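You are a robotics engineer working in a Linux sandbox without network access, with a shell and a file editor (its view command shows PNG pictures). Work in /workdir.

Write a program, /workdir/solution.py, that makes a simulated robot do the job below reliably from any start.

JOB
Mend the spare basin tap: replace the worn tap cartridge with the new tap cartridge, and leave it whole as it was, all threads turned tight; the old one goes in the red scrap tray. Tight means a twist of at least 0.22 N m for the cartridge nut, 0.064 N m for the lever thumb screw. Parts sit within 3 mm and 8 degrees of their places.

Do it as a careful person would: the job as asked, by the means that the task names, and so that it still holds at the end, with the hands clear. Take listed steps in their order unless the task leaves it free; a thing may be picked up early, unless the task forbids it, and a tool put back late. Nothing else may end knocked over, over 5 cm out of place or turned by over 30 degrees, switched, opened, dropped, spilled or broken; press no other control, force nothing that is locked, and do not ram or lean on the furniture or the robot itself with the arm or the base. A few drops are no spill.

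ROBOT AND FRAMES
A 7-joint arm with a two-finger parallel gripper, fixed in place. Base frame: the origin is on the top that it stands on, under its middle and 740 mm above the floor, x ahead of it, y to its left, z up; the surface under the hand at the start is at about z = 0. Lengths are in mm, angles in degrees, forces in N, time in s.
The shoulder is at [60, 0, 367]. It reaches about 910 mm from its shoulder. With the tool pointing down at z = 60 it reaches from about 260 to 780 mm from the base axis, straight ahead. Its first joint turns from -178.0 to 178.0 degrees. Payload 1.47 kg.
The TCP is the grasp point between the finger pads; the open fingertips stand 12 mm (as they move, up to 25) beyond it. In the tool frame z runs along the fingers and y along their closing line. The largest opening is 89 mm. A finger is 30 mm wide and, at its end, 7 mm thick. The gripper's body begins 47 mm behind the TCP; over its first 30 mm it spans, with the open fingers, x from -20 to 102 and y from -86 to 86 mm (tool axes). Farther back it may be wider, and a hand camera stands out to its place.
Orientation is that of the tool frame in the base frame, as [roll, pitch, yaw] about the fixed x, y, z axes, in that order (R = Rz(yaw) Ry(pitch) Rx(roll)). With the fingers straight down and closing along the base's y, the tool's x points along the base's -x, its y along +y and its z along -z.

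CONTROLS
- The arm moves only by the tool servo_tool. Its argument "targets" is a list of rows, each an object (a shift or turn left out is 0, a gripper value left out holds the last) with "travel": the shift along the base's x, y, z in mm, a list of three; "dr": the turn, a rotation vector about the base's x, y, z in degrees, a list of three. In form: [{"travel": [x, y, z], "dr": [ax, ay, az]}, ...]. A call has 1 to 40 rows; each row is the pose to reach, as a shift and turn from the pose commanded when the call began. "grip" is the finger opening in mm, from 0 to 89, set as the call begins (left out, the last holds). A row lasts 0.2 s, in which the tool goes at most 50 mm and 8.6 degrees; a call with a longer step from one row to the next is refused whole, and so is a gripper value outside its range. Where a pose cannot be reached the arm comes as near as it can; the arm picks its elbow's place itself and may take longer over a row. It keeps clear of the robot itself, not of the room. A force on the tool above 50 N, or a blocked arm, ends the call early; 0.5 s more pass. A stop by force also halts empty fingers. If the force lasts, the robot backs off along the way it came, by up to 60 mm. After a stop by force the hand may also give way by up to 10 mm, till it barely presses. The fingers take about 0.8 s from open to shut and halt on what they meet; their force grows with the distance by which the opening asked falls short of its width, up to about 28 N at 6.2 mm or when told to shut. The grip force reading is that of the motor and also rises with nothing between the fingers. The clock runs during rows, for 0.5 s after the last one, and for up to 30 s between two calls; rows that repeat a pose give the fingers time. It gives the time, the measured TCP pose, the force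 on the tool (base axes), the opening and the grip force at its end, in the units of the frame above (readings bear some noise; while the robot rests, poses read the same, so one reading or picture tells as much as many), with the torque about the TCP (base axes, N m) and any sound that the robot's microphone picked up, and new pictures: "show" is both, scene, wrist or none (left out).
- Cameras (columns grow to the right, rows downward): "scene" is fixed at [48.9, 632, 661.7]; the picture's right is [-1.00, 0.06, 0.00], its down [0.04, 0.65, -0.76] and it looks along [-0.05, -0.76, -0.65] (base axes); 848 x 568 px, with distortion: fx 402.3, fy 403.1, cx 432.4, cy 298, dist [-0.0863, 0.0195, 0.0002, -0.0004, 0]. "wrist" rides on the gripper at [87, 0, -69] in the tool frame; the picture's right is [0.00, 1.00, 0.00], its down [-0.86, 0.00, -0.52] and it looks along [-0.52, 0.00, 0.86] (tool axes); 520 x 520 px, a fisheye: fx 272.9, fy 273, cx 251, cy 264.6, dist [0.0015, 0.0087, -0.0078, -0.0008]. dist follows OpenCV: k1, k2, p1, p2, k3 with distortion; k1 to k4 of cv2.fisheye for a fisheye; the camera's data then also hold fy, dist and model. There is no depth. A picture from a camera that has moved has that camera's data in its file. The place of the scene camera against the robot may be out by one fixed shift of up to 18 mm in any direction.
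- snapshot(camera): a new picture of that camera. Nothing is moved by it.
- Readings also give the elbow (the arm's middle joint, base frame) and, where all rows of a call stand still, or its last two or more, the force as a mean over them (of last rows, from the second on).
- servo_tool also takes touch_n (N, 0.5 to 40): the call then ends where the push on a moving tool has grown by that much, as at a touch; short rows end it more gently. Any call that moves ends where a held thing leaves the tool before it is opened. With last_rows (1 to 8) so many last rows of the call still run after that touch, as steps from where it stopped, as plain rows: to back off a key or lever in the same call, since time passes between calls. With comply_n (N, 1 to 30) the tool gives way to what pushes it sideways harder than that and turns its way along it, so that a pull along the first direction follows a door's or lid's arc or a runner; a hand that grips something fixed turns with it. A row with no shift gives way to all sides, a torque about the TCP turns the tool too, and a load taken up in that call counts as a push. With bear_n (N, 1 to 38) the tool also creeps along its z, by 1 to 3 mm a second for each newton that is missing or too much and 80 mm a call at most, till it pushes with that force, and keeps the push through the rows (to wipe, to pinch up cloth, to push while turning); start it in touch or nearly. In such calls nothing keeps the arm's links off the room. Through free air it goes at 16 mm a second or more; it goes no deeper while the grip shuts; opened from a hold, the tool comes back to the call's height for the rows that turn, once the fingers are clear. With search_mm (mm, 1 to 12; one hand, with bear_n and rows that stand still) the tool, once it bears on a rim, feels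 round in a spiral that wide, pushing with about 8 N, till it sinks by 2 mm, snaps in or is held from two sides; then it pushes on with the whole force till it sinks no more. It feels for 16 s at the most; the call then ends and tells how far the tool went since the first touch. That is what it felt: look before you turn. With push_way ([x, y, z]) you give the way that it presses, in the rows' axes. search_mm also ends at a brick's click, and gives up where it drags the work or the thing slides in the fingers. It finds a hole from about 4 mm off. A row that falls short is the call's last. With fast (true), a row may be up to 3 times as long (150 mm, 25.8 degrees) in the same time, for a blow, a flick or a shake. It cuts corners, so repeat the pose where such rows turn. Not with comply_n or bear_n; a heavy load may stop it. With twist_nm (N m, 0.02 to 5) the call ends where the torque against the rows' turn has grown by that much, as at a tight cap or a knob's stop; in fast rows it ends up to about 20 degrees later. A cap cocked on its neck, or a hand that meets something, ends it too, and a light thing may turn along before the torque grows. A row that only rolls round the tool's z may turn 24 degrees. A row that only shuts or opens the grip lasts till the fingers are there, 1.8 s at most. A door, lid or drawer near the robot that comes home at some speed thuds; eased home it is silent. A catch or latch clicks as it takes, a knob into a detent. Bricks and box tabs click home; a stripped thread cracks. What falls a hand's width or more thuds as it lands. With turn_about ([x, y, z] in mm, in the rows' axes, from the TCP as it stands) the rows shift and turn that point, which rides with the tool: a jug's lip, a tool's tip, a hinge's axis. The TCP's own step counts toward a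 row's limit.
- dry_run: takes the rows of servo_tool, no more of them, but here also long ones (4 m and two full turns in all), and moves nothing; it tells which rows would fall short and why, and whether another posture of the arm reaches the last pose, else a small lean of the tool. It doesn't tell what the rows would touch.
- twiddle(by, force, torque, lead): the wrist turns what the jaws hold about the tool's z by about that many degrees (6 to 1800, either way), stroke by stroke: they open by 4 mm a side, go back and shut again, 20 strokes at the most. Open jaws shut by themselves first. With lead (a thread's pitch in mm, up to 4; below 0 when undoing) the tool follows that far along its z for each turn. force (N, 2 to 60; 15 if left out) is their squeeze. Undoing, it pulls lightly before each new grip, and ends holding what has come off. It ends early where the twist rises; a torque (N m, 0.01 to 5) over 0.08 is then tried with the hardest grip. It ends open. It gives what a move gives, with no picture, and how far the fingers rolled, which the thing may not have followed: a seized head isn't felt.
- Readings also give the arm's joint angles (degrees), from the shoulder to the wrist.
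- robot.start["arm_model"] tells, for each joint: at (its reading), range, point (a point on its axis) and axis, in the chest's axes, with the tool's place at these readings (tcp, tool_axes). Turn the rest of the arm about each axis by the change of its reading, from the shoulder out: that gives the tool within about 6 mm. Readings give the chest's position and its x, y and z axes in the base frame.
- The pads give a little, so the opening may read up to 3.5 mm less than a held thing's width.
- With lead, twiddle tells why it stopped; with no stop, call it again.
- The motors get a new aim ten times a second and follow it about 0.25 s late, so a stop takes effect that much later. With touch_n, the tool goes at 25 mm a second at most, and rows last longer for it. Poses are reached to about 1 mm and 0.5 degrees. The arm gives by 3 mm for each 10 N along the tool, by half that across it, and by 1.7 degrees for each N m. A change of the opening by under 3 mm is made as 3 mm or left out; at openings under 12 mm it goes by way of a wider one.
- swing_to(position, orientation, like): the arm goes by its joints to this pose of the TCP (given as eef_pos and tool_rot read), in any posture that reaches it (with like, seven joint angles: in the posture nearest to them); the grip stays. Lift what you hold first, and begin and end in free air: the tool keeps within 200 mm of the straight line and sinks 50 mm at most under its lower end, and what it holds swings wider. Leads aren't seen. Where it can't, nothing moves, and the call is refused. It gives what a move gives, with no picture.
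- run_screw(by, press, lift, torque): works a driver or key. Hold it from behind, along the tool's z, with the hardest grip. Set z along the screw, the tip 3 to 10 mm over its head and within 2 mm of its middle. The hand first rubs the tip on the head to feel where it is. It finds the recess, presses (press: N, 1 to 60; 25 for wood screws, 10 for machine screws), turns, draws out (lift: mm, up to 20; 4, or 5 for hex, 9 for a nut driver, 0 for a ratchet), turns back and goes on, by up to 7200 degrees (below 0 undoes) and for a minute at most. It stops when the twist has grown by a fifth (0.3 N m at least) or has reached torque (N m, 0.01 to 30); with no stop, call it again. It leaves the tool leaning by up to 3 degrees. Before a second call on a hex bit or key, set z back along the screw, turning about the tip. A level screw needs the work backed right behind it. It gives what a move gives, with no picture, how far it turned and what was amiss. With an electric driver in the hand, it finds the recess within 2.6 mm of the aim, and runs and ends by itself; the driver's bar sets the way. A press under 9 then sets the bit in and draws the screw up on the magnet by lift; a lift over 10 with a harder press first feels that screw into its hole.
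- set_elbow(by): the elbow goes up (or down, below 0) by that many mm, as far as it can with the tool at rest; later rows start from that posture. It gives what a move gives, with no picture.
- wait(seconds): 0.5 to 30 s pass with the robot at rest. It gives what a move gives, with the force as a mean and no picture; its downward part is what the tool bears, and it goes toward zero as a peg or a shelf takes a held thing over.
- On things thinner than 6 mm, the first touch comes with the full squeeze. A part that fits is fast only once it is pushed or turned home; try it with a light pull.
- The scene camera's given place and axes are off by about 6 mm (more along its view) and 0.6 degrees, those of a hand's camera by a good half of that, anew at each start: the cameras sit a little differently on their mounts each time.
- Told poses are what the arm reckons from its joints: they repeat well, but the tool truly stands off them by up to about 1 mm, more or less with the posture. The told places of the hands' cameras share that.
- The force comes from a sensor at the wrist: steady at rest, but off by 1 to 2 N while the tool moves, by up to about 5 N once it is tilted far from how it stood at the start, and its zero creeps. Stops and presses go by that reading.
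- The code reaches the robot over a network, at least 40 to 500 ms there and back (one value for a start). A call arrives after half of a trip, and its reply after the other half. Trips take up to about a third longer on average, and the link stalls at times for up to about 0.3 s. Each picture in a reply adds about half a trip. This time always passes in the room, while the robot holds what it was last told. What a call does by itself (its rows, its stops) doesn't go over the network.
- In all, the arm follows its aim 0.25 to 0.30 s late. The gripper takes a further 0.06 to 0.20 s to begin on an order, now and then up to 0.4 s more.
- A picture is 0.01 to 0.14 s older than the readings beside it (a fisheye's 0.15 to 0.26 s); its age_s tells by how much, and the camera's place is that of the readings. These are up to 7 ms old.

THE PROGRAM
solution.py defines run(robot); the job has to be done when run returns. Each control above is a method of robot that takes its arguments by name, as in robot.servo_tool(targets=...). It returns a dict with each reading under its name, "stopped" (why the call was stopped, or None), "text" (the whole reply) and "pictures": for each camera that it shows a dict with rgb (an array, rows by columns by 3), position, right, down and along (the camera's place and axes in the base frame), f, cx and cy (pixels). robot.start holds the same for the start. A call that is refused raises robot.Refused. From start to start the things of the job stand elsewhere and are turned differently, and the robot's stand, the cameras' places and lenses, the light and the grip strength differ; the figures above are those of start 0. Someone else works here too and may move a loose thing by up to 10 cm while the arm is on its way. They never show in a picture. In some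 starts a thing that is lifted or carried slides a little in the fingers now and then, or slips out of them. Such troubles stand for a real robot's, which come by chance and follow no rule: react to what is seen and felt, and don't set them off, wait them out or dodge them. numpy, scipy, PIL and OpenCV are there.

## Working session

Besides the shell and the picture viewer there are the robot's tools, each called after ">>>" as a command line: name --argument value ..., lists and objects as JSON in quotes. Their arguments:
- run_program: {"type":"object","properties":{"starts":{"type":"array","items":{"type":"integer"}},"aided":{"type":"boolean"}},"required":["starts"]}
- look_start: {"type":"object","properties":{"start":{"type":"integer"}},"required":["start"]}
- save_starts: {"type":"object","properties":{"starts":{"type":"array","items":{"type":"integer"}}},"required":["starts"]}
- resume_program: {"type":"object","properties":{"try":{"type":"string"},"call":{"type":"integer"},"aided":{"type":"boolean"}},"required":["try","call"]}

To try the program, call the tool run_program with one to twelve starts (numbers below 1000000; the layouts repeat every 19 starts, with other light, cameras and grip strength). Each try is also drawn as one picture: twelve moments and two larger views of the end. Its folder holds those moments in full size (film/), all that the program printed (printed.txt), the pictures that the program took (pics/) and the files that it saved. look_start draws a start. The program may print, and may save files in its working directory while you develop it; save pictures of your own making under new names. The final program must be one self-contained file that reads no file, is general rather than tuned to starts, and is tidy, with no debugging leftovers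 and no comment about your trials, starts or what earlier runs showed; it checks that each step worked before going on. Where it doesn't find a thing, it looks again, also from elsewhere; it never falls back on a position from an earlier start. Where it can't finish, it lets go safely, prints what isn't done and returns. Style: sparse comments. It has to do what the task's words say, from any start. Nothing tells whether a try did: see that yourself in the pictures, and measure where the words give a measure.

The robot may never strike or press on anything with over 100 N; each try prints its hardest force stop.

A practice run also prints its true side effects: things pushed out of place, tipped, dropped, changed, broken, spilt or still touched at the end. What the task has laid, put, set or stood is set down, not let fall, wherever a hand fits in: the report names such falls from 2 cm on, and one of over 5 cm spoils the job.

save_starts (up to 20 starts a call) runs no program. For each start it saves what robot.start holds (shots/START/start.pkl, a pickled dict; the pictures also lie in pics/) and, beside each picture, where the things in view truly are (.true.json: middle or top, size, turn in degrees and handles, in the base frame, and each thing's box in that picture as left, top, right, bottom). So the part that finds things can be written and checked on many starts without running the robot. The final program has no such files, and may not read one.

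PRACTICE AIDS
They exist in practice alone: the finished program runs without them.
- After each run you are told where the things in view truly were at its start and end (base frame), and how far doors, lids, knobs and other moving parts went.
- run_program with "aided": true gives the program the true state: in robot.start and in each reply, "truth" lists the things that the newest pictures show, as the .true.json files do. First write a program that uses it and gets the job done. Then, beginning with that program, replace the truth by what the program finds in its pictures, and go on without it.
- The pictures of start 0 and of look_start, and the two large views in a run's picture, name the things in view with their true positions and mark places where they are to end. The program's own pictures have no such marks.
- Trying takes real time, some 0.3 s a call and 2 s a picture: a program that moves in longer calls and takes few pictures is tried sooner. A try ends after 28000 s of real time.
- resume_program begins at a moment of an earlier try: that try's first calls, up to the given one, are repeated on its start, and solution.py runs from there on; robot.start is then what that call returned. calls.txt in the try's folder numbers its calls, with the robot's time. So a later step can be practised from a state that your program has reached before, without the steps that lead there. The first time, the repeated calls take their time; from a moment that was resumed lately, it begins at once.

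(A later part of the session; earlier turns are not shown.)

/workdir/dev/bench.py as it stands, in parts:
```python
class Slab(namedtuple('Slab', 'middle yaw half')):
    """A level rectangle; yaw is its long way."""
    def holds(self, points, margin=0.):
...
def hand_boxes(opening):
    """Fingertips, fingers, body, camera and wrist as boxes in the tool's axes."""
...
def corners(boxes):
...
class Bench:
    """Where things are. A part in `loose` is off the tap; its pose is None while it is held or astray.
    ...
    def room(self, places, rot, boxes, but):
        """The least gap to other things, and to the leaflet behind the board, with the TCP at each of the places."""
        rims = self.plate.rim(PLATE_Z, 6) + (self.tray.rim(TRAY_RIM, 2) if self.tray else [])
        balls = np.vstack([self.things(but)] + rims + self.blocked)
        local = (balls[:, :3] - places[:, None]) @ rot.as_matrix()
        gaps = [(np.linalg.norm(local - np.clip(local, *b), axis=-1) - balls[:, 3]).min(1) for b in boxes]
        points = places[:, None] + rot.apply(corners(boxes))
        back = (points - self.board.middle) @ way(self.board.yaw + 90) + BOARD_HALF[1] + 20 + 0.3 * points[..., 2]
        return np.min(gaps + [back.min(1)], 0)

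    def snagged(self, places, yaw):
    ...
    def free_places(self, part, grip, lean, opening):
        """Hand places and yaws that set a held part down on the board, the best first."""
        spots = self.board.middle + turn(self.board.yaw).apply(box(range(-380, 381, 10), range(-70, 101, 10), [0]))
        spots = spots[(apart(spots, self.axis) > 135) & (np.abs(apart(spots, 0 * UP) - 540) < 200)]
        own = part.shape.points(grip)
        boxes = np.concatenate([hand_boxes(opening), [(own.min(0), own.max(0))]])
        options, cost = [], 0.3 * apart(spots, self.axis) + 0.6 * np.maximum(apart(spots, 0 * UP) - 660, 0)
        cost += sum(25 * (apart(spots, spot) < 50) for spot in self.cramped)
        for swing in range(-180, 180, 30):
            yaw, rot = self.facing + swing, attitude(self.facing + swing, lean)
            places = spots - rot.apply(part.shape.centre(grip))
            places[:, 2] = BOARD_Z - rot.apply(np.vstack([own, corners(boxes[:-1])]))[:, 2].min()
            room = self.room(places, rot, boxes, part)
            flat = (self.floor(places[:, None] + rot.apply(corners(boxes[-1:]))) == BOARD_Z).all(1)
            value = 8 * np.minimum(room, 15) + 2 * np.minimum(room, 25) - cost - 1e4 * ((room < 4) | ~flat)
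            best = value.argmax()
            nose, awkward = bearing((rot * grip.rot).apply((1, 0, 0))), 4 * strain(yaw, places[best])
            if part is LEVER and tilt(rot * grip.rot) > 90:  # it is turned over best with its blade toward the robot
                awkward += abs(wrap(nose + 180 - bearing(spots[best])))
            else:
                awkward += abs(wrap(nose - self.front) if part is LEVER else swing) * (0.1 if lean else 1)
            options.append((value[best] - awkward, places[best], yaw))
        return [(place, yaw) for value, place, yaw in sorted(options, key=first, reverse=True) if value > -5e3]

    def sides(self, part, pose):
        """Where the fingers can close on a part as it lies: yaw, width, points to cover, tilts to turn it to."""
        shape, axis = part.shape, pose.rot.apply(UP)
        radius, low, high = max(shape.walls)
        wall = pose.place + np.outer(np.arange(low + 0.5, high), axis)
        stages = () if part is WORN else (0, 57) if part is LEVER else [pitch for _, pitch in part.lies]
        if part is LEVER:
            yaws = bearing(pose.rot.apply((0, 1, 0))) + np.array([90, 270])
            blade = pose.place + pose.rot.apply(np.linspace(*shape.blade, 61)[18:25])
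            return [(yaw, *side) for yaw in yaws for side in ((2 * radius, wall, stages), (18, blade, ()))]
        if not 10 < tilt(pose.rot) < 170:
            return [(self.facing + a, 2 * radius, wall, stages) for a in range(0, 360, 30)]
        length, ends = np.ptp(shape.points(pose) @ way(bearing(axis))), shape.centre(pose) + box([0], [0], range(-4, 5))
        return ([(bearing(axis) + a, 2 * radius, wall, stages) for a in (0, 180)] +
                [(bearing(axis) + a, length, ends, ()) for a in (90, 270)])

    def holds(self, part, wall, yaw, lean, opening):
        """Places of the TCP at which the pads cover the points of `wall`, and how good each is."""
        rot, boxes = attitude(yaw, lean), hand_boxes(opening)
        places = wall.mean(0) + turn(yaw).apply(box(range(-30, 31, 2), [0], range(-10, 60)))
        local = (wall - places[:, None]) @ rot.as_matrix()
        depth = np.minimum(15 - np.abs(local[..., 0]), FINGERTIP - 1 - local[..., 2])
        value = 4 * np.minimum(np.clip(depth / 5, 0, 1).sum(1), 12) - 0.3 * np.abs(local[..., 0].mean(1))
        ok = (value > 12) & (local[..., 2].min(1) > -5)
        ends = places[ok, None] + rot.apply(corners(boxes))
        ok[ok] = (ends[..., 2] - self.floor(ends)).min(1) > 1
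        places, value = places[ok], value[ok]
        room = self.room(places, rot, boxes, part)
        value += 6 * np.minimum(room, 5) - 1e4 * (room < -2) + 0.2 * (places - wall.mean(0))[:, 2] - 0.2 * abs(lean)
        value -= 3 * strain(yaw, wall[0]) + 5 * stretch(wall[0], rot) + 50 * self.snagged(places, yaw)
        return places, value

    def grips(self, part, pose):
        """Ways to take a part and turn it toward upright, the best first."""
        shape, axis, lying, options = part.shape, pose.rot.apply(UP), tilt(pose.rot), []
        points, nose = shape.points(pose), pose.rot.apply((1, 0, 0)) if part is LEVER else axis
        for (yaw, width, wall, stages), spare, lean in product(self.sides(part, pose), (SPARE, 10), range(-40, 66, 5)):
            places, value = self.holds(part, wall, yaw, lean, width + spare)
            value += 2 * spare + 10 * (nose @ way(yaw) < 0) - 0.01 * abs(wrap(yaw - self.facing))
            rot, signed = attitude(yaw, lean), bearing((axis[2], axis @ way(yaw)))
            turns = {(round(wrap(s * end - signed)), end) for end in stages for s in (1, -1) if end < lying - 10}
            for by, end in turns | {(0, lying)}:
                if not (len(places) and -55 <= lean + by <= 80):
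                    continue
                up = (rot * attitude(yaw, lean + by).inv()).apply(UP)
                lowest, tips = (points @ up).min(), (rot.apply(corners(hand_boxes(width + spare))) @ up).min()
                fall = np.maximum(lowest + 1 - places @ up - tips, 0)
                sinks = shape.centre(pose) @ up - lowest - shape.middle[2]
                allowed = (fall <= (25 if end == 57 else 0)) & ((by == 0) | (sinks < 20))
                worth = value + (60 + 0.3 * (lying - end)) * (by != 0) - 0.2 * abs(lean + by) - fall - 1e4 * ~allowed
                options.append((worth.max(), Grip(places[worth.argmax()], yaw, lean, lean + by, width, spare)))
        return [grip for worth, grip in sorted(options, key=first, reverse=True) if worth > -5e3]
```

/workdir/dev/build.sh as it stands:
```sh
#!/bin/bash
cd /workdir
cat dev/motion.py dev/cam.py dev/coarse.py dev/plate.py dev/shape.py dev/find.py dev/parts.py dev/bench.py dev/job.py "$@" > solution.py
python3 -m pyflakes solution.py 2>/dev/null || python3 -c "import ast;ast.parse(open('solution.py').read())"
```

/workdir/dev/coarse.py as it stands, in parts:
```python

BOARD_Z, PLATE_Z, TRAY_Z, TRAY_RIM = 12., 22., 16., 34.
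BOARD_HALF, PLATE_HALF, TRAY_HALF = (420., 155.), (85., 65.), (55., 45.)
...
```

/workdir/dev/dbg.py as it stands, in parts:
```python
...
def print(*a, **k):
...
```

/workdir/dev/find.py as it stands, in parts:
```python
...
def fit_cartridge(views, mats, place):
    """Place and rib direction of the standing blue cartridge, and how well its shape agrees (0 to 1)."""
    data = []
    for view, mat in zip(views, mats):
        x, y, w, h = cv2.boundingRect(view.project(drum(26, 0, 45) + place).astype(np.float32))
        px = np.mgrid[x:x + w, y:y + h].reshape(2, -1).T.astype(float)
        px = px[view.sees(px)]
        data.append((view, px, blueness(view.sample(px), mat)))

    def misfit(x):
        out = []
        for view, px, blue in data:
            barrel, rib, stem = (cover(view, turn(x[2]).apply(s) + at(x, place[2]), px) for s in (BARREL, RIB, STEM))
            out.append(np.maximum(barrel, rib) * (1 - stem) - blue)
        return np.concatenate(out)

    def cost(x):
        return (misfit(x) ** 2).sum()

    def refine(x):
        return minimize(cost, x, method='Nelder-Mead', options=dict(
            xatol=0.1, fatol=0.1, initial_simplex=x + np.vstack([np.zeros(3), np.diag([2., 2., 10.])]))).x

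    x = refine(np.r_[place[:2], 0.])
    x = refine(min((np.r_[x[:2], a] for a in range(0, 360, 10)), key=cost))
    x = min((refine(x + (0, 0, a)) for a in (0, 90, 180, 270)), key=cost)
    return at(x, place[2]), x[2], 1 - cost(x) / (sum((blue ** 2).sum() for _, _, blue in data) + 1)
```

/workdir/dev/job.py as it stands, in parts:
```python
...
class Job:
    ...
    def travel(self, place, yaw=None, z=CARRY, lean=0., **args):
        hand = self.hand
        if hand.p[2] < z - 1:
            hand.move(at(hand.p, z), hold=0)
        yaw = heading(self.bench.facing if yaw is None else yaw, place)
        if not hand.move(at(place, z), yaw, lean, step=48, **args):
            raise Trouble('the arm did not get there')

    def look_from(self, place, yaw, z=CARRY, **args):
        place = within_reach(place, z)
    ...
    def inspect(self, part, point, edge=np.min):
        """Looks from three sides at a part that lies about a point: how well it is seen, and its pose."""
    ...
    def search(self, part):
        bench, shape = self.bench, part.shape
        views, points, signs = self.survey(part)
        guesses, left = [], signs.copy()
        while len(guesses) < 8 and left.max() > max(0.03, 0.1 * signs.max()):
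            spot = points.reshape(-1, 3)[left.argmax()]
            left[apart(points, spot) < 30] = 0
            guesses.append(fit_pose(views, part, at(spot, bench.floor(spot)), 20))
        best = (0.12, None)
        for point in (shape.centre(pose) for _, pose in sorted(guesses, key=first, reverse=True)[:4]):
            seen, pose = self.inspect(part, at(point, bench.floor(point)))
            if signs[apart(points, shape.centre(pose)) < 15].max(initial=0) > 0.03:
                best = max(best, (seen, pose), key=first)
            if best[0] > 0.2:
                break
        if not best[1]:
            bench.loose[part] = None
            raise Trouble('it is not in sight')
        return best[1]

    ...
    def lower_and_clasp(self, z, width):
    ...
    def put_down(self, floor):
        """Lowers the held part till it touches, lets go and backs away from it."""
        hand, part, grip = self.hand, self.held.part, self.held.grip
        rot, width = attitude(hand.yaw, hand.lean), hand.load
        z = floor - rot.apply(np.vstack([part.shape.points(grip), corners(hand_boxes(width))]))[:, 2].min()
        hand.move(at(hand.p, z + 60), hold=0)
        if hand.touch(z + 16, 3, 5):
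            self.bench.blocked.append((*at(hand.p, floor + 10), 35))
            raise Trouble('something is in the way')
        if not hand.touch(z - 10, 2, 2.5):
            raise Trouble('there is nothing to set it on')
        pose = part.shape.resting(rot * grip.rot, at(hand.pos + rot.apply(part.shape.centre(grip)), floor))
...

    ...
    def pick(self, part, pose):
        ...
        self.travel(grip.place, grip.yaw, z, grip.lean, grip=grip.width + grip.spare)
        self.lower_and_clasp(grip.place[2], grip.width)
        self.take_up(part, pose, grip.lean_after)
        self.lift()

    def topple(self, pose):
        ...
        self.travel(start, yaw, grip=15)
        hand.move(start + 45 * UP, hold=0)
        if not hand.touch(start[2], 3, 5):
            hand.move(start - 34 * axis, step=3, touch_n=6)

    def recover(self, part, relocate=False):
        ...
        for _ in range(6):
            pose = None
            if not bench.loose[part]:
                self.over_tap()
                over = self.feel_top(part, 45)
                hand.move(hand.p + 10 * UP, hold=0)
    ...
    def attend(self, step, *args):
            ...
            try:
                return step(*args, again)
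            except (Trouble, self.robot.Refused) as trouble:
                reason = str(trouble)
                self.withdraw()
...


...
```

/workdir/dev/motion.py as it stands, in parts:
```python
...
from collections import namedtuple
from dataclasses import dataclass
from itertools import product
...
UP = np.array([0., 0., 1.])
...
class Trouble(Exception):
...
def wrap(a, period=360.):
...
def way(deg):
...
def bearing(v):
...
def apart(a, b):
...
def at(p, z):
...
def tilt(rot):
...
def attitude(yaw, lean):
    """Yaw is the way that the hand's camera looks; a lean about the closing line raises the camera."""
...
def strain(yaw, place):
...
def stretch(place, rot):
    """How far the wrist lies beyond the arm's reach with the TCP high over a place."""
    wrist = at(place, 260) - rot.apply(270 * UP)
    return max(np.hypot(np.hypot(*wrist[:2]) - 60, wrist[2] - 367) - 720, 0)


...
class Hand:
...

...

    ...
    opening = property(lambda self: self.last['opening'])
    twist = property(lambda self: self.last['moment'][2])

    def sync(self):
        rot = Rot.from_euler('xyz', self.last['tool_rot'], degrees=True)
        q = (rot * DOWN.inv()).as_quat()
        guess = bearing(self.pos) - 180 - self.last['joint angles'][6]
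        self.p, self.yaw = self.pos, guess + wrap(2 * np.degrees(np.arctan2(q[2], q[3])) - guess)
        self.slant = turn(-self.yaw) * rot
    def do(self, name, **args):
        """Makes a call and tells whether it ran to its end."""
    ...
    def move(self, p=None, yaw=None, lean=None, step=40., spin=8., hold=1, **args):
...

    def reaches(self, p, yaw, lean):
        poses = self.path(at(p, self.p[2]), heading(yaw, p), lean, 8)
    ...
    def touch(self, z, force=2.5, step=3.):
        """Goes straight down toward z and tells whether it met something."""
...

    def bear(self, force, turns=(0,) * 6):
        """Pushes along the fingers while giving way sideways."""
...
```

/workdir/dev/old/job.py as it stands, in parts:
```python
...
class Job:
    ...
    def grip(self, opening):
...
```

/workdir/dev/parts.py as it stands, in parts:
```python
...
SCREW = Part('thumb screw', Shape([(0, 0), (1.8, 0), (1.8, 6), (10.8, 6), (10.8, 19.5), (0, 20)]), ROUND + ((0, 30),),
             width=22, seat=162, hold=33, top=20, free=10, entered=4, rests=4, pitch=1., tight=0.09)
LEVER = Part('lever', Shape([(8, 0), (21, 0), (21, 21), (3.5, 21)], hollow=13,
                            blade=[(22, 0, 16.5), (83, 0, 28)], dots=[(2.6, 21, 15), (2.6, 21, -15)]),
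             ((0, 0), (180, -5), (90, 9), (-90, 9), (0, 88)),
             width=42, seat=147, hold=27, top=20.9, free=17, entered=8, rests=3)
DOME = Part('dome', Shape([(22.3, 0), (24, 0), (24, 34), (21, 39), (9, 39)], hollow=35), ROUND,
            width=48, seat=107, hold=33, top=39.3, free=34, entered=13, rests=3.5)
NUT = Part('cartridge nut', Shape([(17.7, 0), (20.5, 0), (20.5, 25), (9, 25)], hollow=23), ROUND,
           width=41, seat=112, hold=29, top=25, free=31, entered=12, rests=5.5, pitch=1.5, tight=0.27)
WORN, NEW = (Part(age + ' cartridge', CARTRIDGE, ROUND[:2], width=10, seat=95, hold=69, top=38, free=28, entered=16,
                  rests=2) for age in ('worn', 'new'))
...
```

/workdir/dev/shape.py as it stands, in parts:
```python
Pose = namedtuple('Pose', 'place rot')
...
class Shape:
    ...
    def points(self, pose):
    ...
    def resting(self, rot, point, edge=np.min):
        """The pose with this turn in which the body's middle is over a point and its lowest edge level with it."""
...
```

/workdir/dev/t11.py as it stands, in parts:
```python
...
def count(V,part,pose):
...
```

```bash
cd /workdir && python3 - <<'E'
import re
def sub(f,a,b,n=1):
    s=open('dev/'+f).read(); assert s.count(a)==n,(f,a,s.count(a)); open('dev/'+f,'w').write(s.replace(a,b))
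sub('motion.py',"""    twist = property(lambda self: self.last['moment'][2])
""","""    twist = property(lambda self: self.last['moment'][2])
    joints = property(lambda self: self.last['joint angles'])
""")
sub('motion.py',"self.last['joint angles'][6]\n","self.joints[6]\n")
sub('motion.py',"""    def reaches(self""","""    def unfold(self):
        \"\"\"Takes the posture with the elbow on top, as the forearm may otherwise meet what stands behind the board.\"\"\"
        toward = bearing(self.p)
        if abs(wrap(self.joints[0] - toward)) > 35 or abs(self.joints[4]) > 80:
            self.move(at(self.p, max(self.p[2], 300)), hold=0)
            self.move(at(450 * way(toward), 430), lean=0., hold=0)
            with suppress(self.robot.Refused):
                self.do('swing_to', position=at(570 * way(toward), 430).tolist(), orientation=[180, 0, toward + 90],
                        like=[toward, 10, 0, 95, 0, 85, -90])

    def raise_elbow(self):
        for _ in range(3):
            if abs(self.joints[2]) > 35 and self.last['elbow'][2] < 600:
                self.do('set_elbow', by=200)

    def reaches(self""")
sub('motion.py',"""    def bear(self""","""    def grope(self, z):
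        \"\"\"Like touch, for a long way down through a space that is not known to be free.\"\"\"
        for level in np.linspace(self.p[2], z, 4)[1:]:
            self.raise_elbow()
            if self.touch(level, 4, 5):
                return True
        return False

    def bear(self""")
sub('motion.py',"from dataclasses","from contextlib import suppress\nfrom dataclasses")
sub('parts.py',"(0, 88))","(0, -90))")
sub('coarse.py',"BOARD_Z, PLATE_Z, TRAY_Z, TRAY_RIM = 12., 22., 16., 34.","BOARD_Z, PLATE_Z, SPOUT_Z, TRAY_Z, TRAY_RIM = 12., 22., 85., 16., 34.")
sub('bench.py',"""        points = places[:, None] + rot.apply(corners(boxes))
        back = (points - self.board.middle) @ way(self.board.yaw + 90) + BOARD_HALF[1] + 20 + 0.3 * points[..., 2]
        return np.min(gaps + [back.min(1)], 0)
""","""        ahead, ends = way(self.board.yaw + 90), rot.apply(corners(boxes))
        behind = np.maximum((places - self.board.middle) @ ahead + BOARD_HALF[1] + 20, 25) + 0.3 * places[:, 2]
        return np.min(gaps + [behind + (ends @ (ahead + 0.3 * UP)).min()], 0)
""")
sub('bench.py',"""            nose, awkward = bearing((rot * grip.rot).apply((1, 0, 0))), 4 * strain(yaw, places[best])
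            if part is LEVER and tilt(rot * grip.rot) > 90:  # it is turned over best with its blade toward the robot
                awkward += abs(wrap(nose + 180 - bearing(spots[best])))
            else:
                awkward += abs(wrap(nose - self.front) if part is LEVER else swing) * (0.1 if lean else 1)
            options.append((value[best] - awkward, places[best], yaw))
""","""            nose, askew = bearing((rot * grip.rot).apply((1, 0, 0))), swing
            if part is LEVER:  # upside down, it is best turned over with its blade toward the robot
                askew = wrap(nose - (bearing(-spots[best]) if tilt(rot * grip.rot) > 120 else self.front))
            worth = value[best] - 4 * strain(yaw, places[best]) - abs(askew) * (0.1 if lean else 1)
            options.append((worth, places[best], yaw))
""")
sub('bench.py',"""            value = 8 * np.minimum(room, 15) + 2 * np.minimum(room, 25) - cost - 1e4 * ((room < 4) | ~flat)
""","""            value = 8 * np.minimum(room, 15) + 2 * np.minimum(room, 25) - cost - 1e4 * ((room < 4) | ~flat)
            value -= 5 * stretch(places, rot)
""")
sub('motion.py',"""    wrist = at(place, 260) - rot.apply(270 * UP)
    return max(np.hypot(np.hypot(*wrist[:2]) - 60, wrist[2] - 367) - 720, 0)
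""","""    back = rot.apply(270 * UP)
    return np.maximum(np.hypot(apart(place, back) - 60, 107 + back[2]) - 720, 0)
""")
sub('bench.py',"(0, 57) if part is LEVER","(0, 90) if part is LEVER")
sub('bench.py',"""    def holds(self, part, wall, yaw, lean, opening):""","""    def holds(self, part, pose, wall, yaw, lean, opening):""")
sub('bench.py',"""        places, value = places[ok], value[ok]
""","""        own = (part.shape.points(pose) - places[ok, None]) @ rot.as_matrix()
        ok[ok] = ~np.any([((own > low - 3) & (own < high + 3)).all(-1).any(-1) for low, high in boxes[4:]], 0)
        places, value = places[ok], value[ok]
""")
sub('bench.py',"self.holds(part, wall,","self.holds(part, pose, wall,")
sub('bench.py',"-55 <= lean + by <= 80","-52 <= lean + by <= 67")
sub('bench.py',"""                allowed = (fall <= (25 if end == 57 else 0)) & ((by == 0) | (sinks < 20))
                worth = value + (60 + 0.3 * (lying - end)) * (by != 0) - 0.2 * abs(lean + by) - fall - 1e4 * ~allowed
""","""                worth = value + (60 + 0.3 * (lying - end)) * (by != 0) - 0.2 * abs(lean + by) - 4 * fall
                worth -= 1e4 * ((fall > (15 if end else 2)) | (by != 0 and sinks > 20))
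""")
sub('job.py',"""            raise Trouble('the arm did not get there')
""","""            raise Trouble('the arm did not get there')
        hand.raise_elbow()
""")
sub('job.py',"< 850)","< 950)")
sub('job.py',"""        if not best[1]:
            bench.loose[part] = None
""","""        if best[0] < 0.2:
            spout = self.inspect(part, at(bench.axis + 55 * way(bench.front), SPOUT_Z))
            best = spout if spout[0] > 0.2 else best
        if not best[1]:
            bench.loose[part] = None
""")
sub('job.py',"""        hand.move(at(hand.p, z + 60), hold=0)
        if hand.touch(z + 16, 3, 5):
""","""        met = not hand.move(at(hand.p, z + 60), hold=0) if self.held.usual else hand.grope(z + 60)
        if met or hand.touch(z + 16, 3, 5):
""")
sub('job.py',"""        self.lower_and_clasp(grip.place[2], grip.width)
""","""        if hand.grope(grip.place[2] + 45):
            self.bench.snags.append((hand.p, hand.yaw))
            raise Trouble('the hand meets something')
        self.lower_and_clasp(grip.place[2], grip.width)
""")
sub('job.py',"""        hand.move(start + 45 * UP, hold=0)
        if not hand.touch(start[2], 3, 5):
""","""        if not hand.grope(start[2]):
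""")
sub('job.py',"""            pose = None
            if not bench.loose[part]:
""","""            pose = None
            hand.unfold()
            if not bench.loose[part]:
""")
sub('job.py',"""            try:
                return step(*args, again)
""","""            try:
                self.hand.unfold()
                return step(*args, again)
""")
sub('find.py',"""    def refine(x):""","""    def improve(x):""")
sub('find.py',"x = refine(","x = improve(",2)
sub('find.py',"min((refine(","min((improve(")
E
cat > dev/t26.py <<'E'
exec(open('/workdir/dev/replay.py').read())
B=Bench(); B.board=Slab(np.array([615,92,12.]),-45,BOARD_HALF); B.axis=np.array([605,81,0.]); B.plate=Slab(B.axis+25*way(45),-45,PLATE_HALF)
B.tray=Slab(np.array([435,301,0.]),-45,TRAY_HALF)
B.loose={p:None for p in (SCREW,LEVER,DOME,NUT,NEW)}
def lying(part,c,e,floor=12): return part.shape.resting(Rot.from_euler('xyz',e,degrees=True),at(c,floor))
def show(tag,part,pose):
    t=time.time(); g=B.grips(part,pose); print(tag,len(g),[(x.place.round().tolist(),round(x.yaw),x.lean,x.lean_after,x.width) for x in g[:3]],'%.1fs'%(time.time()-t))
    if g:
        x=g[0]; back=attitude(x.yaw,x.lean).inv(); grip=Pose(back.apply(pose.place-x.place),back*pose.rot)
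        rot=attitude(0,x.lean_after); fall=rot.apply(part.shape.points(grip))[:,2].min()-rot.apply(corners(hand_boxes(x.width+x.spare)))[:,2].min()
        print('     fall %.1f'%fall,'tilt after %.0f'%tilt(rot*grip.rot),[(p.round().tolist(),round(y)) for p,y in B.free_places(part,grip,x.lean_after,x.width+18)[:3]])
for c in ((500,200),(720,-50)):
    for yaw in (45,135,225,315):
        show('lever down %d'%yaw,LEVER,lying(LEVER,np.array(c),(180,-5,yaw)))
        show('lever end  %d'%yaw,LEVER,lying(LEVER,np.array(c),(0,-90,yaw)))
    show('screw down',SCREW,lying(SCREW,np.array(c),(0,180,0)))
    show('screw side',SCREW,lying(SCREW,np.array(c),(0,90,0)))
    show('screw 30',SCREW,lying(SCREW,np.array(c),(0,30,0)))
    show('nut down',NUT,lying(NUT,np.array(c),(0,180,0)))
    show('nut side',NUT,lying(NUT,np.array(c),(0,90,0)))
    show('new side',NEW,lying(NEW,np.array(c),(0,90,0)))
c=B.board.middle-190*way(45)
for e in ((0,0,0),(0,180,0),(0,90,45),(0,90,135)): show('nut behind %s'%(e,),NUT,lying(NUT,c,e,0))
show('spout',NEW,lying(NEW,B.axis+55*way(45),(0,90,45),85))
show('far screw',SCREW,lying(SCREW,864*way(10),(0,90,45),0))
E
python3 dev/t26.py
```

```text
lever down 45 114 [([504.0, 204.0, 43.0], 225, -20, 65, 42), ([506.0, 206.0, 42.0], 225, -25, 60, 42), ([506.0, 206.0, 43.0], 225, -30, 55, 42)] 1.4s
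     fall -4.3 tilt after 90 [([291.0, 317.0, 41.0], 135), ([292.0, 329.0, 41.0], 105), ([399.0, 436.0, 41.0], 165)]
lever end  45 126 [([487.0, 187.0, 45.0], 405, -35, 55, 42), ([487.0, 187.0, 45.0], 405, -30, 60, 42), ([508.0, 208.0, 52.0], 225, -5, -5, 42)] 2.7s
     fall -1.8 tilt after 0 [([562.0, 245.0, 40.0], 75), ([465.0, 143.0, 40.0], 135), ([582.0, 252.0, 40.0], 195)]
lever down 135 102 [([496.0, 204.0, 43.0], 315, -20, 65, 42), ([494.0, 206.0, 42.0], 315, -25, 60, 42), ([497.0, 203.0, 45.0], 315, -30, 55, 42)] 1.4s
     fall -4.3 tilt after 90 [([291.0, 317.0, 41.0], 135), ([292.0, 329.0, 41.0], 105), ([399.0, 436.0, 41.0], 165)]
lever end  135 108 [([492.0, 208.0, 52.0], -45, -5, -5, 42), ([494.0, 206.0, 53.0], -45, -10, -10, 42), ([496.0, 204.0, 53.0], -45, -15, -15, 42)] 2.5s
     fall -13.5 tilt after 90 [([498.0, 181.0, 52.0], 255), ([500.0, 192.0, 52.0], 315), ([499.0, 203.0, 52.0], 285)]
lever down 225 104 [([496.0, 196.0, 43.0], 405, -20, 65, 42), ([494.0, 194.0, 42.0], 405, -25, 60, 42), ([494.0, 194.0, 43.0], 405, -30, 55, 42)] 1.2s
     fall -4.3 tilt after 90 [([291.0, 317.0, 41.0], 135), ([292.0, 329.0, 41.0], 105), ([399.0, 436.0, 41.0], 165)]
lever end  225 142 [([513.0, 213.0, 45.0], 225, -35, 55, 42), ([513.0, 213.0, 45.0], 225, -40, 50, 42), ([513.0, 213.0, 45.0], 225, -30, 60, 42)] 2.5s
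     fall -1.8 tilt after 0 [([562.0, 245.0, 40.0], 75), ([465.0, 143.0, 40.0], 135), ([582.0, 252.0, 40.0], 195)]
lever down 315 80 [([497.0, 203.0, 47.0], 135, -20, 65, 42), ([497.0, 203.0, 47.0], 135, -20, 65, 42), ([500.0, 200.0, 44.0], 135, 0, 0, 42)] 1.2s
     fall 5.3 tilt after 90 [([294.0, 314.0, 36.0], 135), ([298.0, 341.0, 36.0], 105), ([395.0, 437.0, 36.0], 165)]
lever end  315 132 [([486.0, 214.0, 40.0], 135, 55, -35, 42), ([486.0, 214.0, 41.0], 135, 50, -40, 42), ([487.0, 213.0, 47.0], 315, -30, 60, 42)] 2.4s
     fall -1.3 tilt after 0 [([471.0, 161.0, 42.0], 225), ([578.0, 261.0, 42.0], 285), ([532.0, 212.0, 42.0], 255)]
screw down 568 [([488.0, 203.0, 39.0], 525, 60, -30, 21.6), ([488.0, 203.0, 40.0], 525, 55, -35, 21.6), ([492.0, 208.0, 40.0], 495, 55, -35, 21.6)] 2.5s
     fall 6.6 tilt after 90 [([514.0, 203.0, 41.0], 225), ([528.0, 215.0, 41.0], 255), ([561.0, 243.0, 41.0], 285)]
screw side 192 [([510.0, 200.0, 41.0], 180, -5, 55, 21.6), ([508.0, 200.0, 42.0], 180, 0, 60, 21.6), ([512.0, 200.0, 41.0], 180, -10, 50, 21.6)] 1.0s
     fall -0.9 tilt after 30 [([530.0, 205.0, 40.0], 135), ([605.0, 250.0, 40.0], 105), ([579.0, 254.0, 40.0], 225)]
screw 30 210 [([509.0, 200.0, 40.0], 180, 0, 30, 21.6), ([509.0, 200.0, 40.0], 180, -5, 25, 21.6), ([501.0, 200.0, 43.0], 180, -30, 0, 21.6)] 0.9s
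     fall -1.0 tilt after 0 [([501.0, 190.0, 42.0], 225), ([658.0, -50.0, 42.0], 285), ([501.0, 191.0, 42.0], 195)]
nut down 628 [([506.0, 206.0, 44.0], 225, -25, 65, 41.0), ([507.0, 207.0, 44.0], 225, -30, 60, 41.0), ([508.0, 208.0, 42.0], 225, -35, 55, 41.0)] 6.2s
     fall -4.2 tilt after 90 [([610.0, 253.0, 40.0], 105), ([290.0, 318.0, 40.0], 135), ([398.0, 437.0, 40.0], 165)]
nut side 174 [([514.0, 200.0, 50.0], 180, -30, 60, 41.0), ([514.0, 200.0, 50.0], 180, -25, 65, 41.0), ([516.0, 200.0, 48.0], 180, -35, 55, 41.0)] 2.3s
     fall -0.9 tilt after 0 [([563.0, 250.0, 39.0], 75), ([604.0, 257.0, 39.0], 105), ([285.0, 323.0, 39.0], 135)]
new side 168 [([496.0, 200.0, 44.0], 180, -25, 65, 25.0), ([496.0, 200.0, 44.0], 180, -30, 60, 25.0), ([500.0, 200.0, 44.0], 180, -35, 55, 25.0)] 1.5s
     fall -4.8 tilt after 0 [([603.0, 260.0, 41.0], 105), ([557.0, 246.0, 41.0], 75), ([297.0, 311.0, 41.0], 135)]
lever down 45 110 [([720.0, -50.0, 44.0], 225, 0, 0, 42), ([719.0, -51.0, 44.0], 225, 5, 5, 42), ([721.0, -49.0, 44.0], 225, -5, -5, 42)] 1.2s
     fall -7.1 tilt after 175 [([488.0, 177.0, 44.0], 75), ([474.0, 134.0, 44.0], 345), ([474.0, 134.0, 44.0], 315)]
lever end  45 118 [([707.0, -63.0, 45.0], 405, -30, 60, 42), ([707.0, -63.0, 45.0], 405, -30, 60, 42), ([704.0, -66.0, 44.0], 405, -25, 65, 42)] 2.5s
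     fall -2.9 tilt after 0 [([562.0, 245.0, 41.0], 75), ([472.0, 150.0, 41.0], 135), ([584.0, 245.0, 41.0], 105)]
lever down 135 96 [([716.0, -46.0, 43.0], 315, -20, 65, 42), ([716.0, -46.0, 43.0], 315, -20, 65, 42), ([720.0, -50.0, 47.0], 315, -25, 60, 42)] 1.3s
     fall -4.3 tilt after 90 [([291.0, 317.0, 41.0], 135), ([292.0, 329.0, 41.0], 105), ([399.0, 436.0, 41.0], 165)]
lever end  135 146 [([712.0, -42.0, 52.0], -45, -5, -5, 42), ([714.0, -44.0, 53.0], -45, -10, -10, 42), ([716.0, -46.0, 53.0], -45, -15, -15, 42)] 2.6s
     fall -13.5 tilt after 90 [([498.0, 181.0, 52.0], 255), ([500.0, 192.0, 52.0], 315), ([499.0, 203.0, 52.0], 285)]
lever down 225 96 [([716.0, -54.0, 43.0], 405, -20, 65, 42), ([714.0, -56.0, 42.0], 405, -25, 60, 42), ([714.0, -56.0, 43.0], 405, -30, 55, 42)] 1.3s
     fall -4.3 tilt after 90 [([291.0, 317.0, 41.0], 135), ([292.0, 329.0, 41.0], 105), ([399.0, 436.0, 41.0], 165)]
lever end  225 136 [([712.0, -58.0, 52.0], 45, -5, -5, 42), ([714.0, -56.0, 53.0], 45, -10, -10, 42), ([716.0, -54.0, 53.0], 45, -15, -15, 42)] 2.5s
     fall -13.5 tilt after 90 [([510.0, 199.0, 52.0], 225), ([498.0, 181.0, 52.0], 255), ([500.0, 192.0, 52.0], 315)]
lever down 315 110 [([720.0, -50.0, 44.0], 135, 0, 0, 42), ([719.0, -49.0, 44.0], 135, 5, 5, 42), ([721.0, -51.0, 44.0], 135, -5, -5, 42)] 1.3s
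     fall -7.1 tilt after 175 [([488.0, 177.0, 44.0], 75), ([474.0, 134.0, 44.0], 345), ([474.0, 134.0, 44.0], 315)]
lever end  315 116 [([728.0, -58.0, 52.0], 135, -5, -5, 42), ([713.0, -43.0, 92.0], 135, 0, 0, 18), ([728.0, -58.0, 52.0], 135, -5, -5, 42)] 2.5s
     fall -13.5 tilt after 90 [([471.0, 152.0, 52.0], 195), ([513.0, 188.0, 52.0], 165), ([673.0, -65.0, 52.0], 135)]
screw down 582 [([708.0, -47.0, 40.0], 525, 55, -35, 21.6), ([710.0, -47.0, 41.0], 525, 50, -40, 21.6), ([722.0, -44.0, 43.0], 255, -25, 65, 21.6)] 2.6s
     fall 6.5 tilt after 90 [([515.0, 204.0, 41.0], 225), ([528.0, 216.0, 41.0], 255), ([561.0, 244.0, 41.0], 285)]
screw side 206 [([730.0, -50.0, 41.0], 180, -5, 55, 21.6), ([728.0, -50.0, 42.0], 180, 0, 60, 21.6), ([726.0, -50.0, 43.0], 180, 5, 65, 21.6)] 1.0s
     fall -0.9 tilt after 30 [([530.0, 205.0, 40.0], 135), ([605.0, 250.0, 40.0], 105), ([579.0, 254.0, 40.0], 225)]
screw 30 218 [([729.0, -50.0, 40.0], 180, 0, 30, 21.6), ([729.0, -50.0, 40.0], 180, -5, 25, 21.6), ([727.0, -50.0, 41.0], 180, 5, 35, 21.6)] 1.0s
     fall -1.0 tilt after 0 [([501.0, 190.0, 42.0], 225), ([658.0, -50.0, 42.0], 285), ([501.0, 191.0, 42.0], 195)]
nut down 636 [([722.0, -42.0, 44.0], 255, -25, 65, 41.0), ([723.0, -40.0, 44.0], 255, -30, 60, 41.0), ([723.0, -38.0, 42.0], 255, -35, 55, 41.0)] 5.8s
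     fall -4.2 tilt after 90 [([610.0, 253.0, 40.0], 105), ([290.0, 318.0, 40.0], 135), ([398.0, 437.0, 40.0], 165)]
nut side 176 [([720.0, -50.0, 54.0], 180, 0, 0, 41.0), ([722.0, -50.0, 54.0], 180, -5, -5, 41.0), ([718.0, -50.0, 54.0], 180, 5, 5, 41.0)] 2.3s
     fall -16.3 tilt after 90 [([502.0, 191.0, 54.0], 225), ([657.0, -49.0, 54.0], 255), ([474.0, 134.0, 54.0], 195)]
new side 172 [([706.0, -50.0, 46.0], 180, 0, 0, 25.0), ([708.0, -50.0, 46.0], 180, -5, -5, 25.0), ([704.0, -50.0, 46.0], 180, 5, 5, 25.0)] 1.6s
     fall -9.3 tilt after 90 [([499.0, 174.0, 47.0], 225), ([496.0, 180.0, 46.0], 195), ([498.0, 178.0, 46.0], 255)]
nut behind (0, 0, 0) 24 [([482.0, -41.0, 34.0], 225, -5, -5, 41.0), ([483.0, -40.0, 34.0], 225, -10, -10, 41.0), ([485.0, -38.0, 34.0], 225, -15, -15, 41.0)] 4.5s
     fall -8.1 tilt after 0 [([468.0, 157.0, 46.0], 225), ([468.0, 142.0, 47.0], 195), ([488.0, 179.0, 47.0], 255)]
nut behind (0, 180, 0) 28 [([481.0, -42.0, 36.0], 225, -25, 65, 41.0), ([481.0, -42.0, 36.0], 225, -25, 65, 41.0), ([482.0, -41.0, 34.0], 225, -5, -5, 41.0)] 4.6s
     fall 3.8 tilt after 90 [([609.0, 257.0, 36.0], 105), ([294.0, 314.0, 36.0], 135), ([387.0, 431.0, 36.0], 165)]
nut behind (0, 90, 45) 22 [([481.0, -42.0, 42.0], 225, 0, 0, 41.0), ([482.0, -41.0, 42.0], 225, -5, -5, 41.0), ([483.0, -40.0, 42.0], 225, -10, -10, 41.0)] 2.2s
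     fall -16.3 tilt after 90 [([502.0, 191.0, 54.0], 225), ([657.0, -49.0, 54.0], 255), ([474.0, 134.0, 54.0], 195)]
nut behind (0, 90, 135) 20 [([482.0, -41.0, 36.0], 225, -5, -5, np.float64(25.000000000000057)), ([482.0, -41.0, 36.0], 225, -10, -10, np.float64(25.000000000000057)), ([483.0, -40.0, 36.0], 225, -15, -15, np.float64(25.000000000000057))] 1.8s
     fall -9.1 tilt after 90 [([510.0, 185.0, 48.0], 225), ([476.0, 135.0, 48.0], 195), ([495.0, 172.0, 48.0], 255)]
spout 93 [([641.0, 117.0, 118.0], 225, -25, 65, 25.0), ([644.0, 120.0, 116.0], 225, -35, 55, 25.0), ([641.0, 117.0, 116.0], 225, -30, 60, 25.0)] 3.5s
     fall -4.8 tilt after 0 [([603.0, 260.0, 41.0], 105), ([557.0, 246.0, 41.0], 75), ([297.0, 311.0, 41.0], 135)]
far screw 228 [([850.0, 149.0, 31.0], 225, 30, 30, 21.6), ([850.0, 149.0, 31.0], 225, 35, 35, 21.6), ([847.0, 146.0, 29.0], 225, 50, 50, 21.6)] 1.0s
     fall -1.5 tilt after 90 [([515.0, 190.0, 43.0], 225), ([658.0, -51.0, 43.0], 285), ([500.0, 191.0, 43.0], 195)]
```

```bash
cd /workdir && python3 - <<'E'
def sub(f,a,b,n=1):
    s=open('dev/'+f).read(); assert s.count(a)==n,(f,a,s.count(a)); open('dev/'+f,'w').write(s.replace(a,b))
sub('bench.py',"""        own = (part.shape.points(pose) - places[ok, None]) @ rot.as_matrix()
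""","""        own = np.vstack([part.shape.points(pose)[::3] - above * UP for above in (0, 12, 24, 36)])
        own = (own - places[ok, None]) @ rot.as_matrix()
""")
sub('bench.py',"(own > low - 3) & (own < high + 3)","(own > low) & (own < high)")
sub('bench.py',"""            value -= 5 * stretch(places, rot)
""","""            wrist = (places - rot.apply(270 * UP) - self.board.middle) @ way(self.board.yaw)
            value -= 5 * stretch(places, rot) + 0.5 * np.maximum(np.abs(wrist) - BOARD_HALF[0], 0)
""")
E
python3 dev/t26.py | grep -A1 "lever\|spout" | cut -c1-170
```

```text
lever down 45 114 [([504.0, 204.0, 43.0], 225, -20, 65, 42), ([506.0, 206.0, 42.0], 225, -25, 60, 42), ([506.0, 206.0, 43.0], 225, -30, 55, 42)] 1.3s
     fall -4.3 tilt after 90 [([705.0, -74.0, 41.0], 75), ([596.0, 265.0, 41.0], 105), ([602.0, 246.0, 41.0], 135)]
lever end  45 130 [([489.0, 189.0, 47.0], 405, -30, 60, 42), ([487.0, 187.0, 45.0], 405, -35, 55, 42), ([506.0, 206.0, 53.0], 225, -5, -5, 42)] 2.7s
     fall -0.9 tilt after 0 [([562.0, 247.0, 38.0], 75), ([527.0, 208.0, 38.0], 135), ([583.0, 247.0, 38.0], 105)]
lever down 135 102 [([496.0, 204.0, 43.0], 315, -20, 65, 42), ([494.0, 206.0, 42.0], 315, -25, 60, 42), ([497.0, 203.0, 45.0], 315, -30, 55, 42)] 1.3s
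     fall -4.3 tilt after 90 [([705.0, -74.0, 41.0], 75), ([596.0, 265.0, 41.0], 105), ([602.0, 246.0, 41.0], 135)]
lever end  135 110 [([494.0, 206.0, 53.0], -45, -5, -5, 42), ([497.0, 203.0, 53.0], -45, -10, -10, 42), ([496.0, 204.0, 53.0], -45, -15, -15, 42)] 2.7s
     fall -14.5 tilt after 90 [([503.0, 190.0, 53.0], 315), ([483.0, 178.0, 53.0], 255), ([500.0, 199.0, 53.0], 285)]
lever down 225 104 [([496.0, 196.0, 43.0], 405, -20, 65, 42), ([494.0, 194.0, 42.0], 405, -25, 60, 42), ([494.0, 194.0, 43.0], 405, -30, 55, 42)] 1.3s
     fall -4.3 tilt after 90 [([705.0, -74.0, 41.0], 75), ([596.0, 265.0, 41.0], 105), ([602.0, 246.0, 41.0], 135)]
lever end  225 146 [([511.0, 211.0, 47.0], 225, -30, 60, 42), ([513.0, 213.0, 45.0], 225, -35, 55, 42), ([513.0, 213.0, 45.0], 225, -40, 50, 42)] 2.8s
     fall -0.9 tilt after 0 [([562.0, 247.0, 38.0], 75), ([527.0, 208.0, 38.0], 135), ([583.0, 247.0, 38.0], 105)]
lever down 315 80 [([497.0, 203.0, 47.0], 135, -20, 65, 42), ([497.0, 203.0, 47.0], 135, -20, 65, 42), ([500.0, 200.0, 44.0], 135, 0, 0, 42)] 1.3s
     fall 5.3 tilt after 90 [([564.0, 242.0, 36.0], 75), ([595.0, 270.0, 36.0], 105), ([294.0, 314.0, 36.0], 135)]
lever end  315 136 [([486.0, 214.0, 40.0], 135, 55, -35, 42), ([486.0, 214.0, 41.0], 135, 50, -40, 42), ([489.0, 211.0, 47.0], 315, -30, 60, 42)] 2.8s
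     fall -1.3 tilt after 0 [([471.0, 161.0, 42.0], 225), ([578.0, 261.0, 42.0], 285), ([532.0, 212.0, 42.0], 255)]
--
lever down 45 110 [([720.0, -50.0, 44.0], 225, 0, 0, 42), ([719.0, -51.0, 44.0], 225, 5, 5, 42), ([721.0, -49.0, 44.0], 225, -5, -5, 42)] 1.2s
     fall -7.1 tilt after 175 [([488.0, 177.0, 44.0], 75), ([474.0, 134.0, 44.0], 345), ([474.0, 134.0, 44.0], 315)]
lever end  45 122 [([709.0, -61.0, 47.0], 405, -30, 60, 42), ([709.0, -61.0, 47.0], 405, -30, 60, 42), ([704.0, -66.0, 47.0], 405, -25, 65, 42)] 2.8s
     fall -0.9 tilt after 0 [([562.0, 247.0, 39.0], 75), ([527.0, 208.0, 39.0], 135), ([583.0, 247.0, 39.0], 105)]
lever down 135 96 [([716.0, -46.0, 43.0], 315, -20, 65, 42), ([716.0, -46.0, 43.0], 315, -20, 65, 42), ([720.0, -50.0, 47.0], 315, -25, 60, 42)] 1.3s
     fall -4.3 tilt after 90 [([705.0, -74.0, 41.0], 75), ([596.0, 265.0, 41.0], 105), ([602.0, 246.0, 41.0], 135)]
lever end  135 150 [([714.0, -44.0, 53.0], -45, -5, -5, 42), ([717.0, -47.0, 53.0], -45, -10, -10, 42), ([716.0, -46.0, 53.0], -45, -15, -15, 42)] 2.7s
     fall -14.5 tilt after 90 [([503.0, 190.0, 53.0], 315), ([483.0, 178.0, 53.0], 255), ([500.0, 199.0, 53.0], 285)]
lever down 225 96 [([716.0, -54.0, 43.0], 405, -20, 65, 42), ([714.0, -56.0, 42.0], 405, -25, 60, 42), ([714.0, -56.0, 43.0], 405, -30, 55, 42)] 1.2s
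     fall -4.3 tilt after 90 [([705.0, -74.0, 41.0], 75), ([596.0, 265.0, 41.0], 105), ([602.0, 246.0, 41.0], 135)]
lever end  225 140 [([714.0, -56.0, 53.0], 45, -5, -5, 42), ([717.0, -53.0, 53.0], 45, -10, -10, 42), ([716.0, -54.0, 53.0], 45, -15, -15, 42)] 2.8s
     fall -14.5 tilt after 90 [([508.0, 197.0, 53.0], 225), ([483.0, 178.0, 53.0], 255), ([474.0, 144.0, 53.0], 195)]
lever down 315 110 [([720.0, -50.0, 44.0], 135, 0, 0, 42), ([719.0, -49.0, 44.0], 135, 5, 5, 42), ([721.0, -51.0, 44.0], 135, -5, -5, 42)] 1.3s
     fall -7.1 tilt after 175 [([488.0, 177.0, 44.0], 75), ([474.0, 134.0, 44.0], 345), ([474.0, 134.0, 44.0], 315)]
lever end  315 120 [([726.0, -56.0, 53.0], 135, -5, -5, 42), ([730.0, -60.0, 52.0], 135, 0, 0, 42), ([726.0, -56.0, 53.0], 135, -5, -5, 42)] 2.7s
     fall -14.5 tilt after 90 [([474.0, 144.0, 53.0], 195), ([510.0, 189.0, 53.0], 165), ([670.0, -62.0, 53.0], 135)]
--
spout 93 [([641.0, 117.0, 118.0], 225, -25, 65, 25.0), ([644.0, 120.0, 116.0], 225, -35, 55, 25.0), ([641.0, 117.0, 116.0], 225, -30, 60, 25.0)] 3.9s
     fall -4.8 tilt after 0 [([603.0, 260.0, 41.0], 105), ([557.0, 246.0, 41.0], 75), ([608.0, 240.0, 41.0], 135)]
```

```bash
cd /workdir && dev/build.sh dev/dbg.py dev/inject.py
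```

```text
(no output)
```

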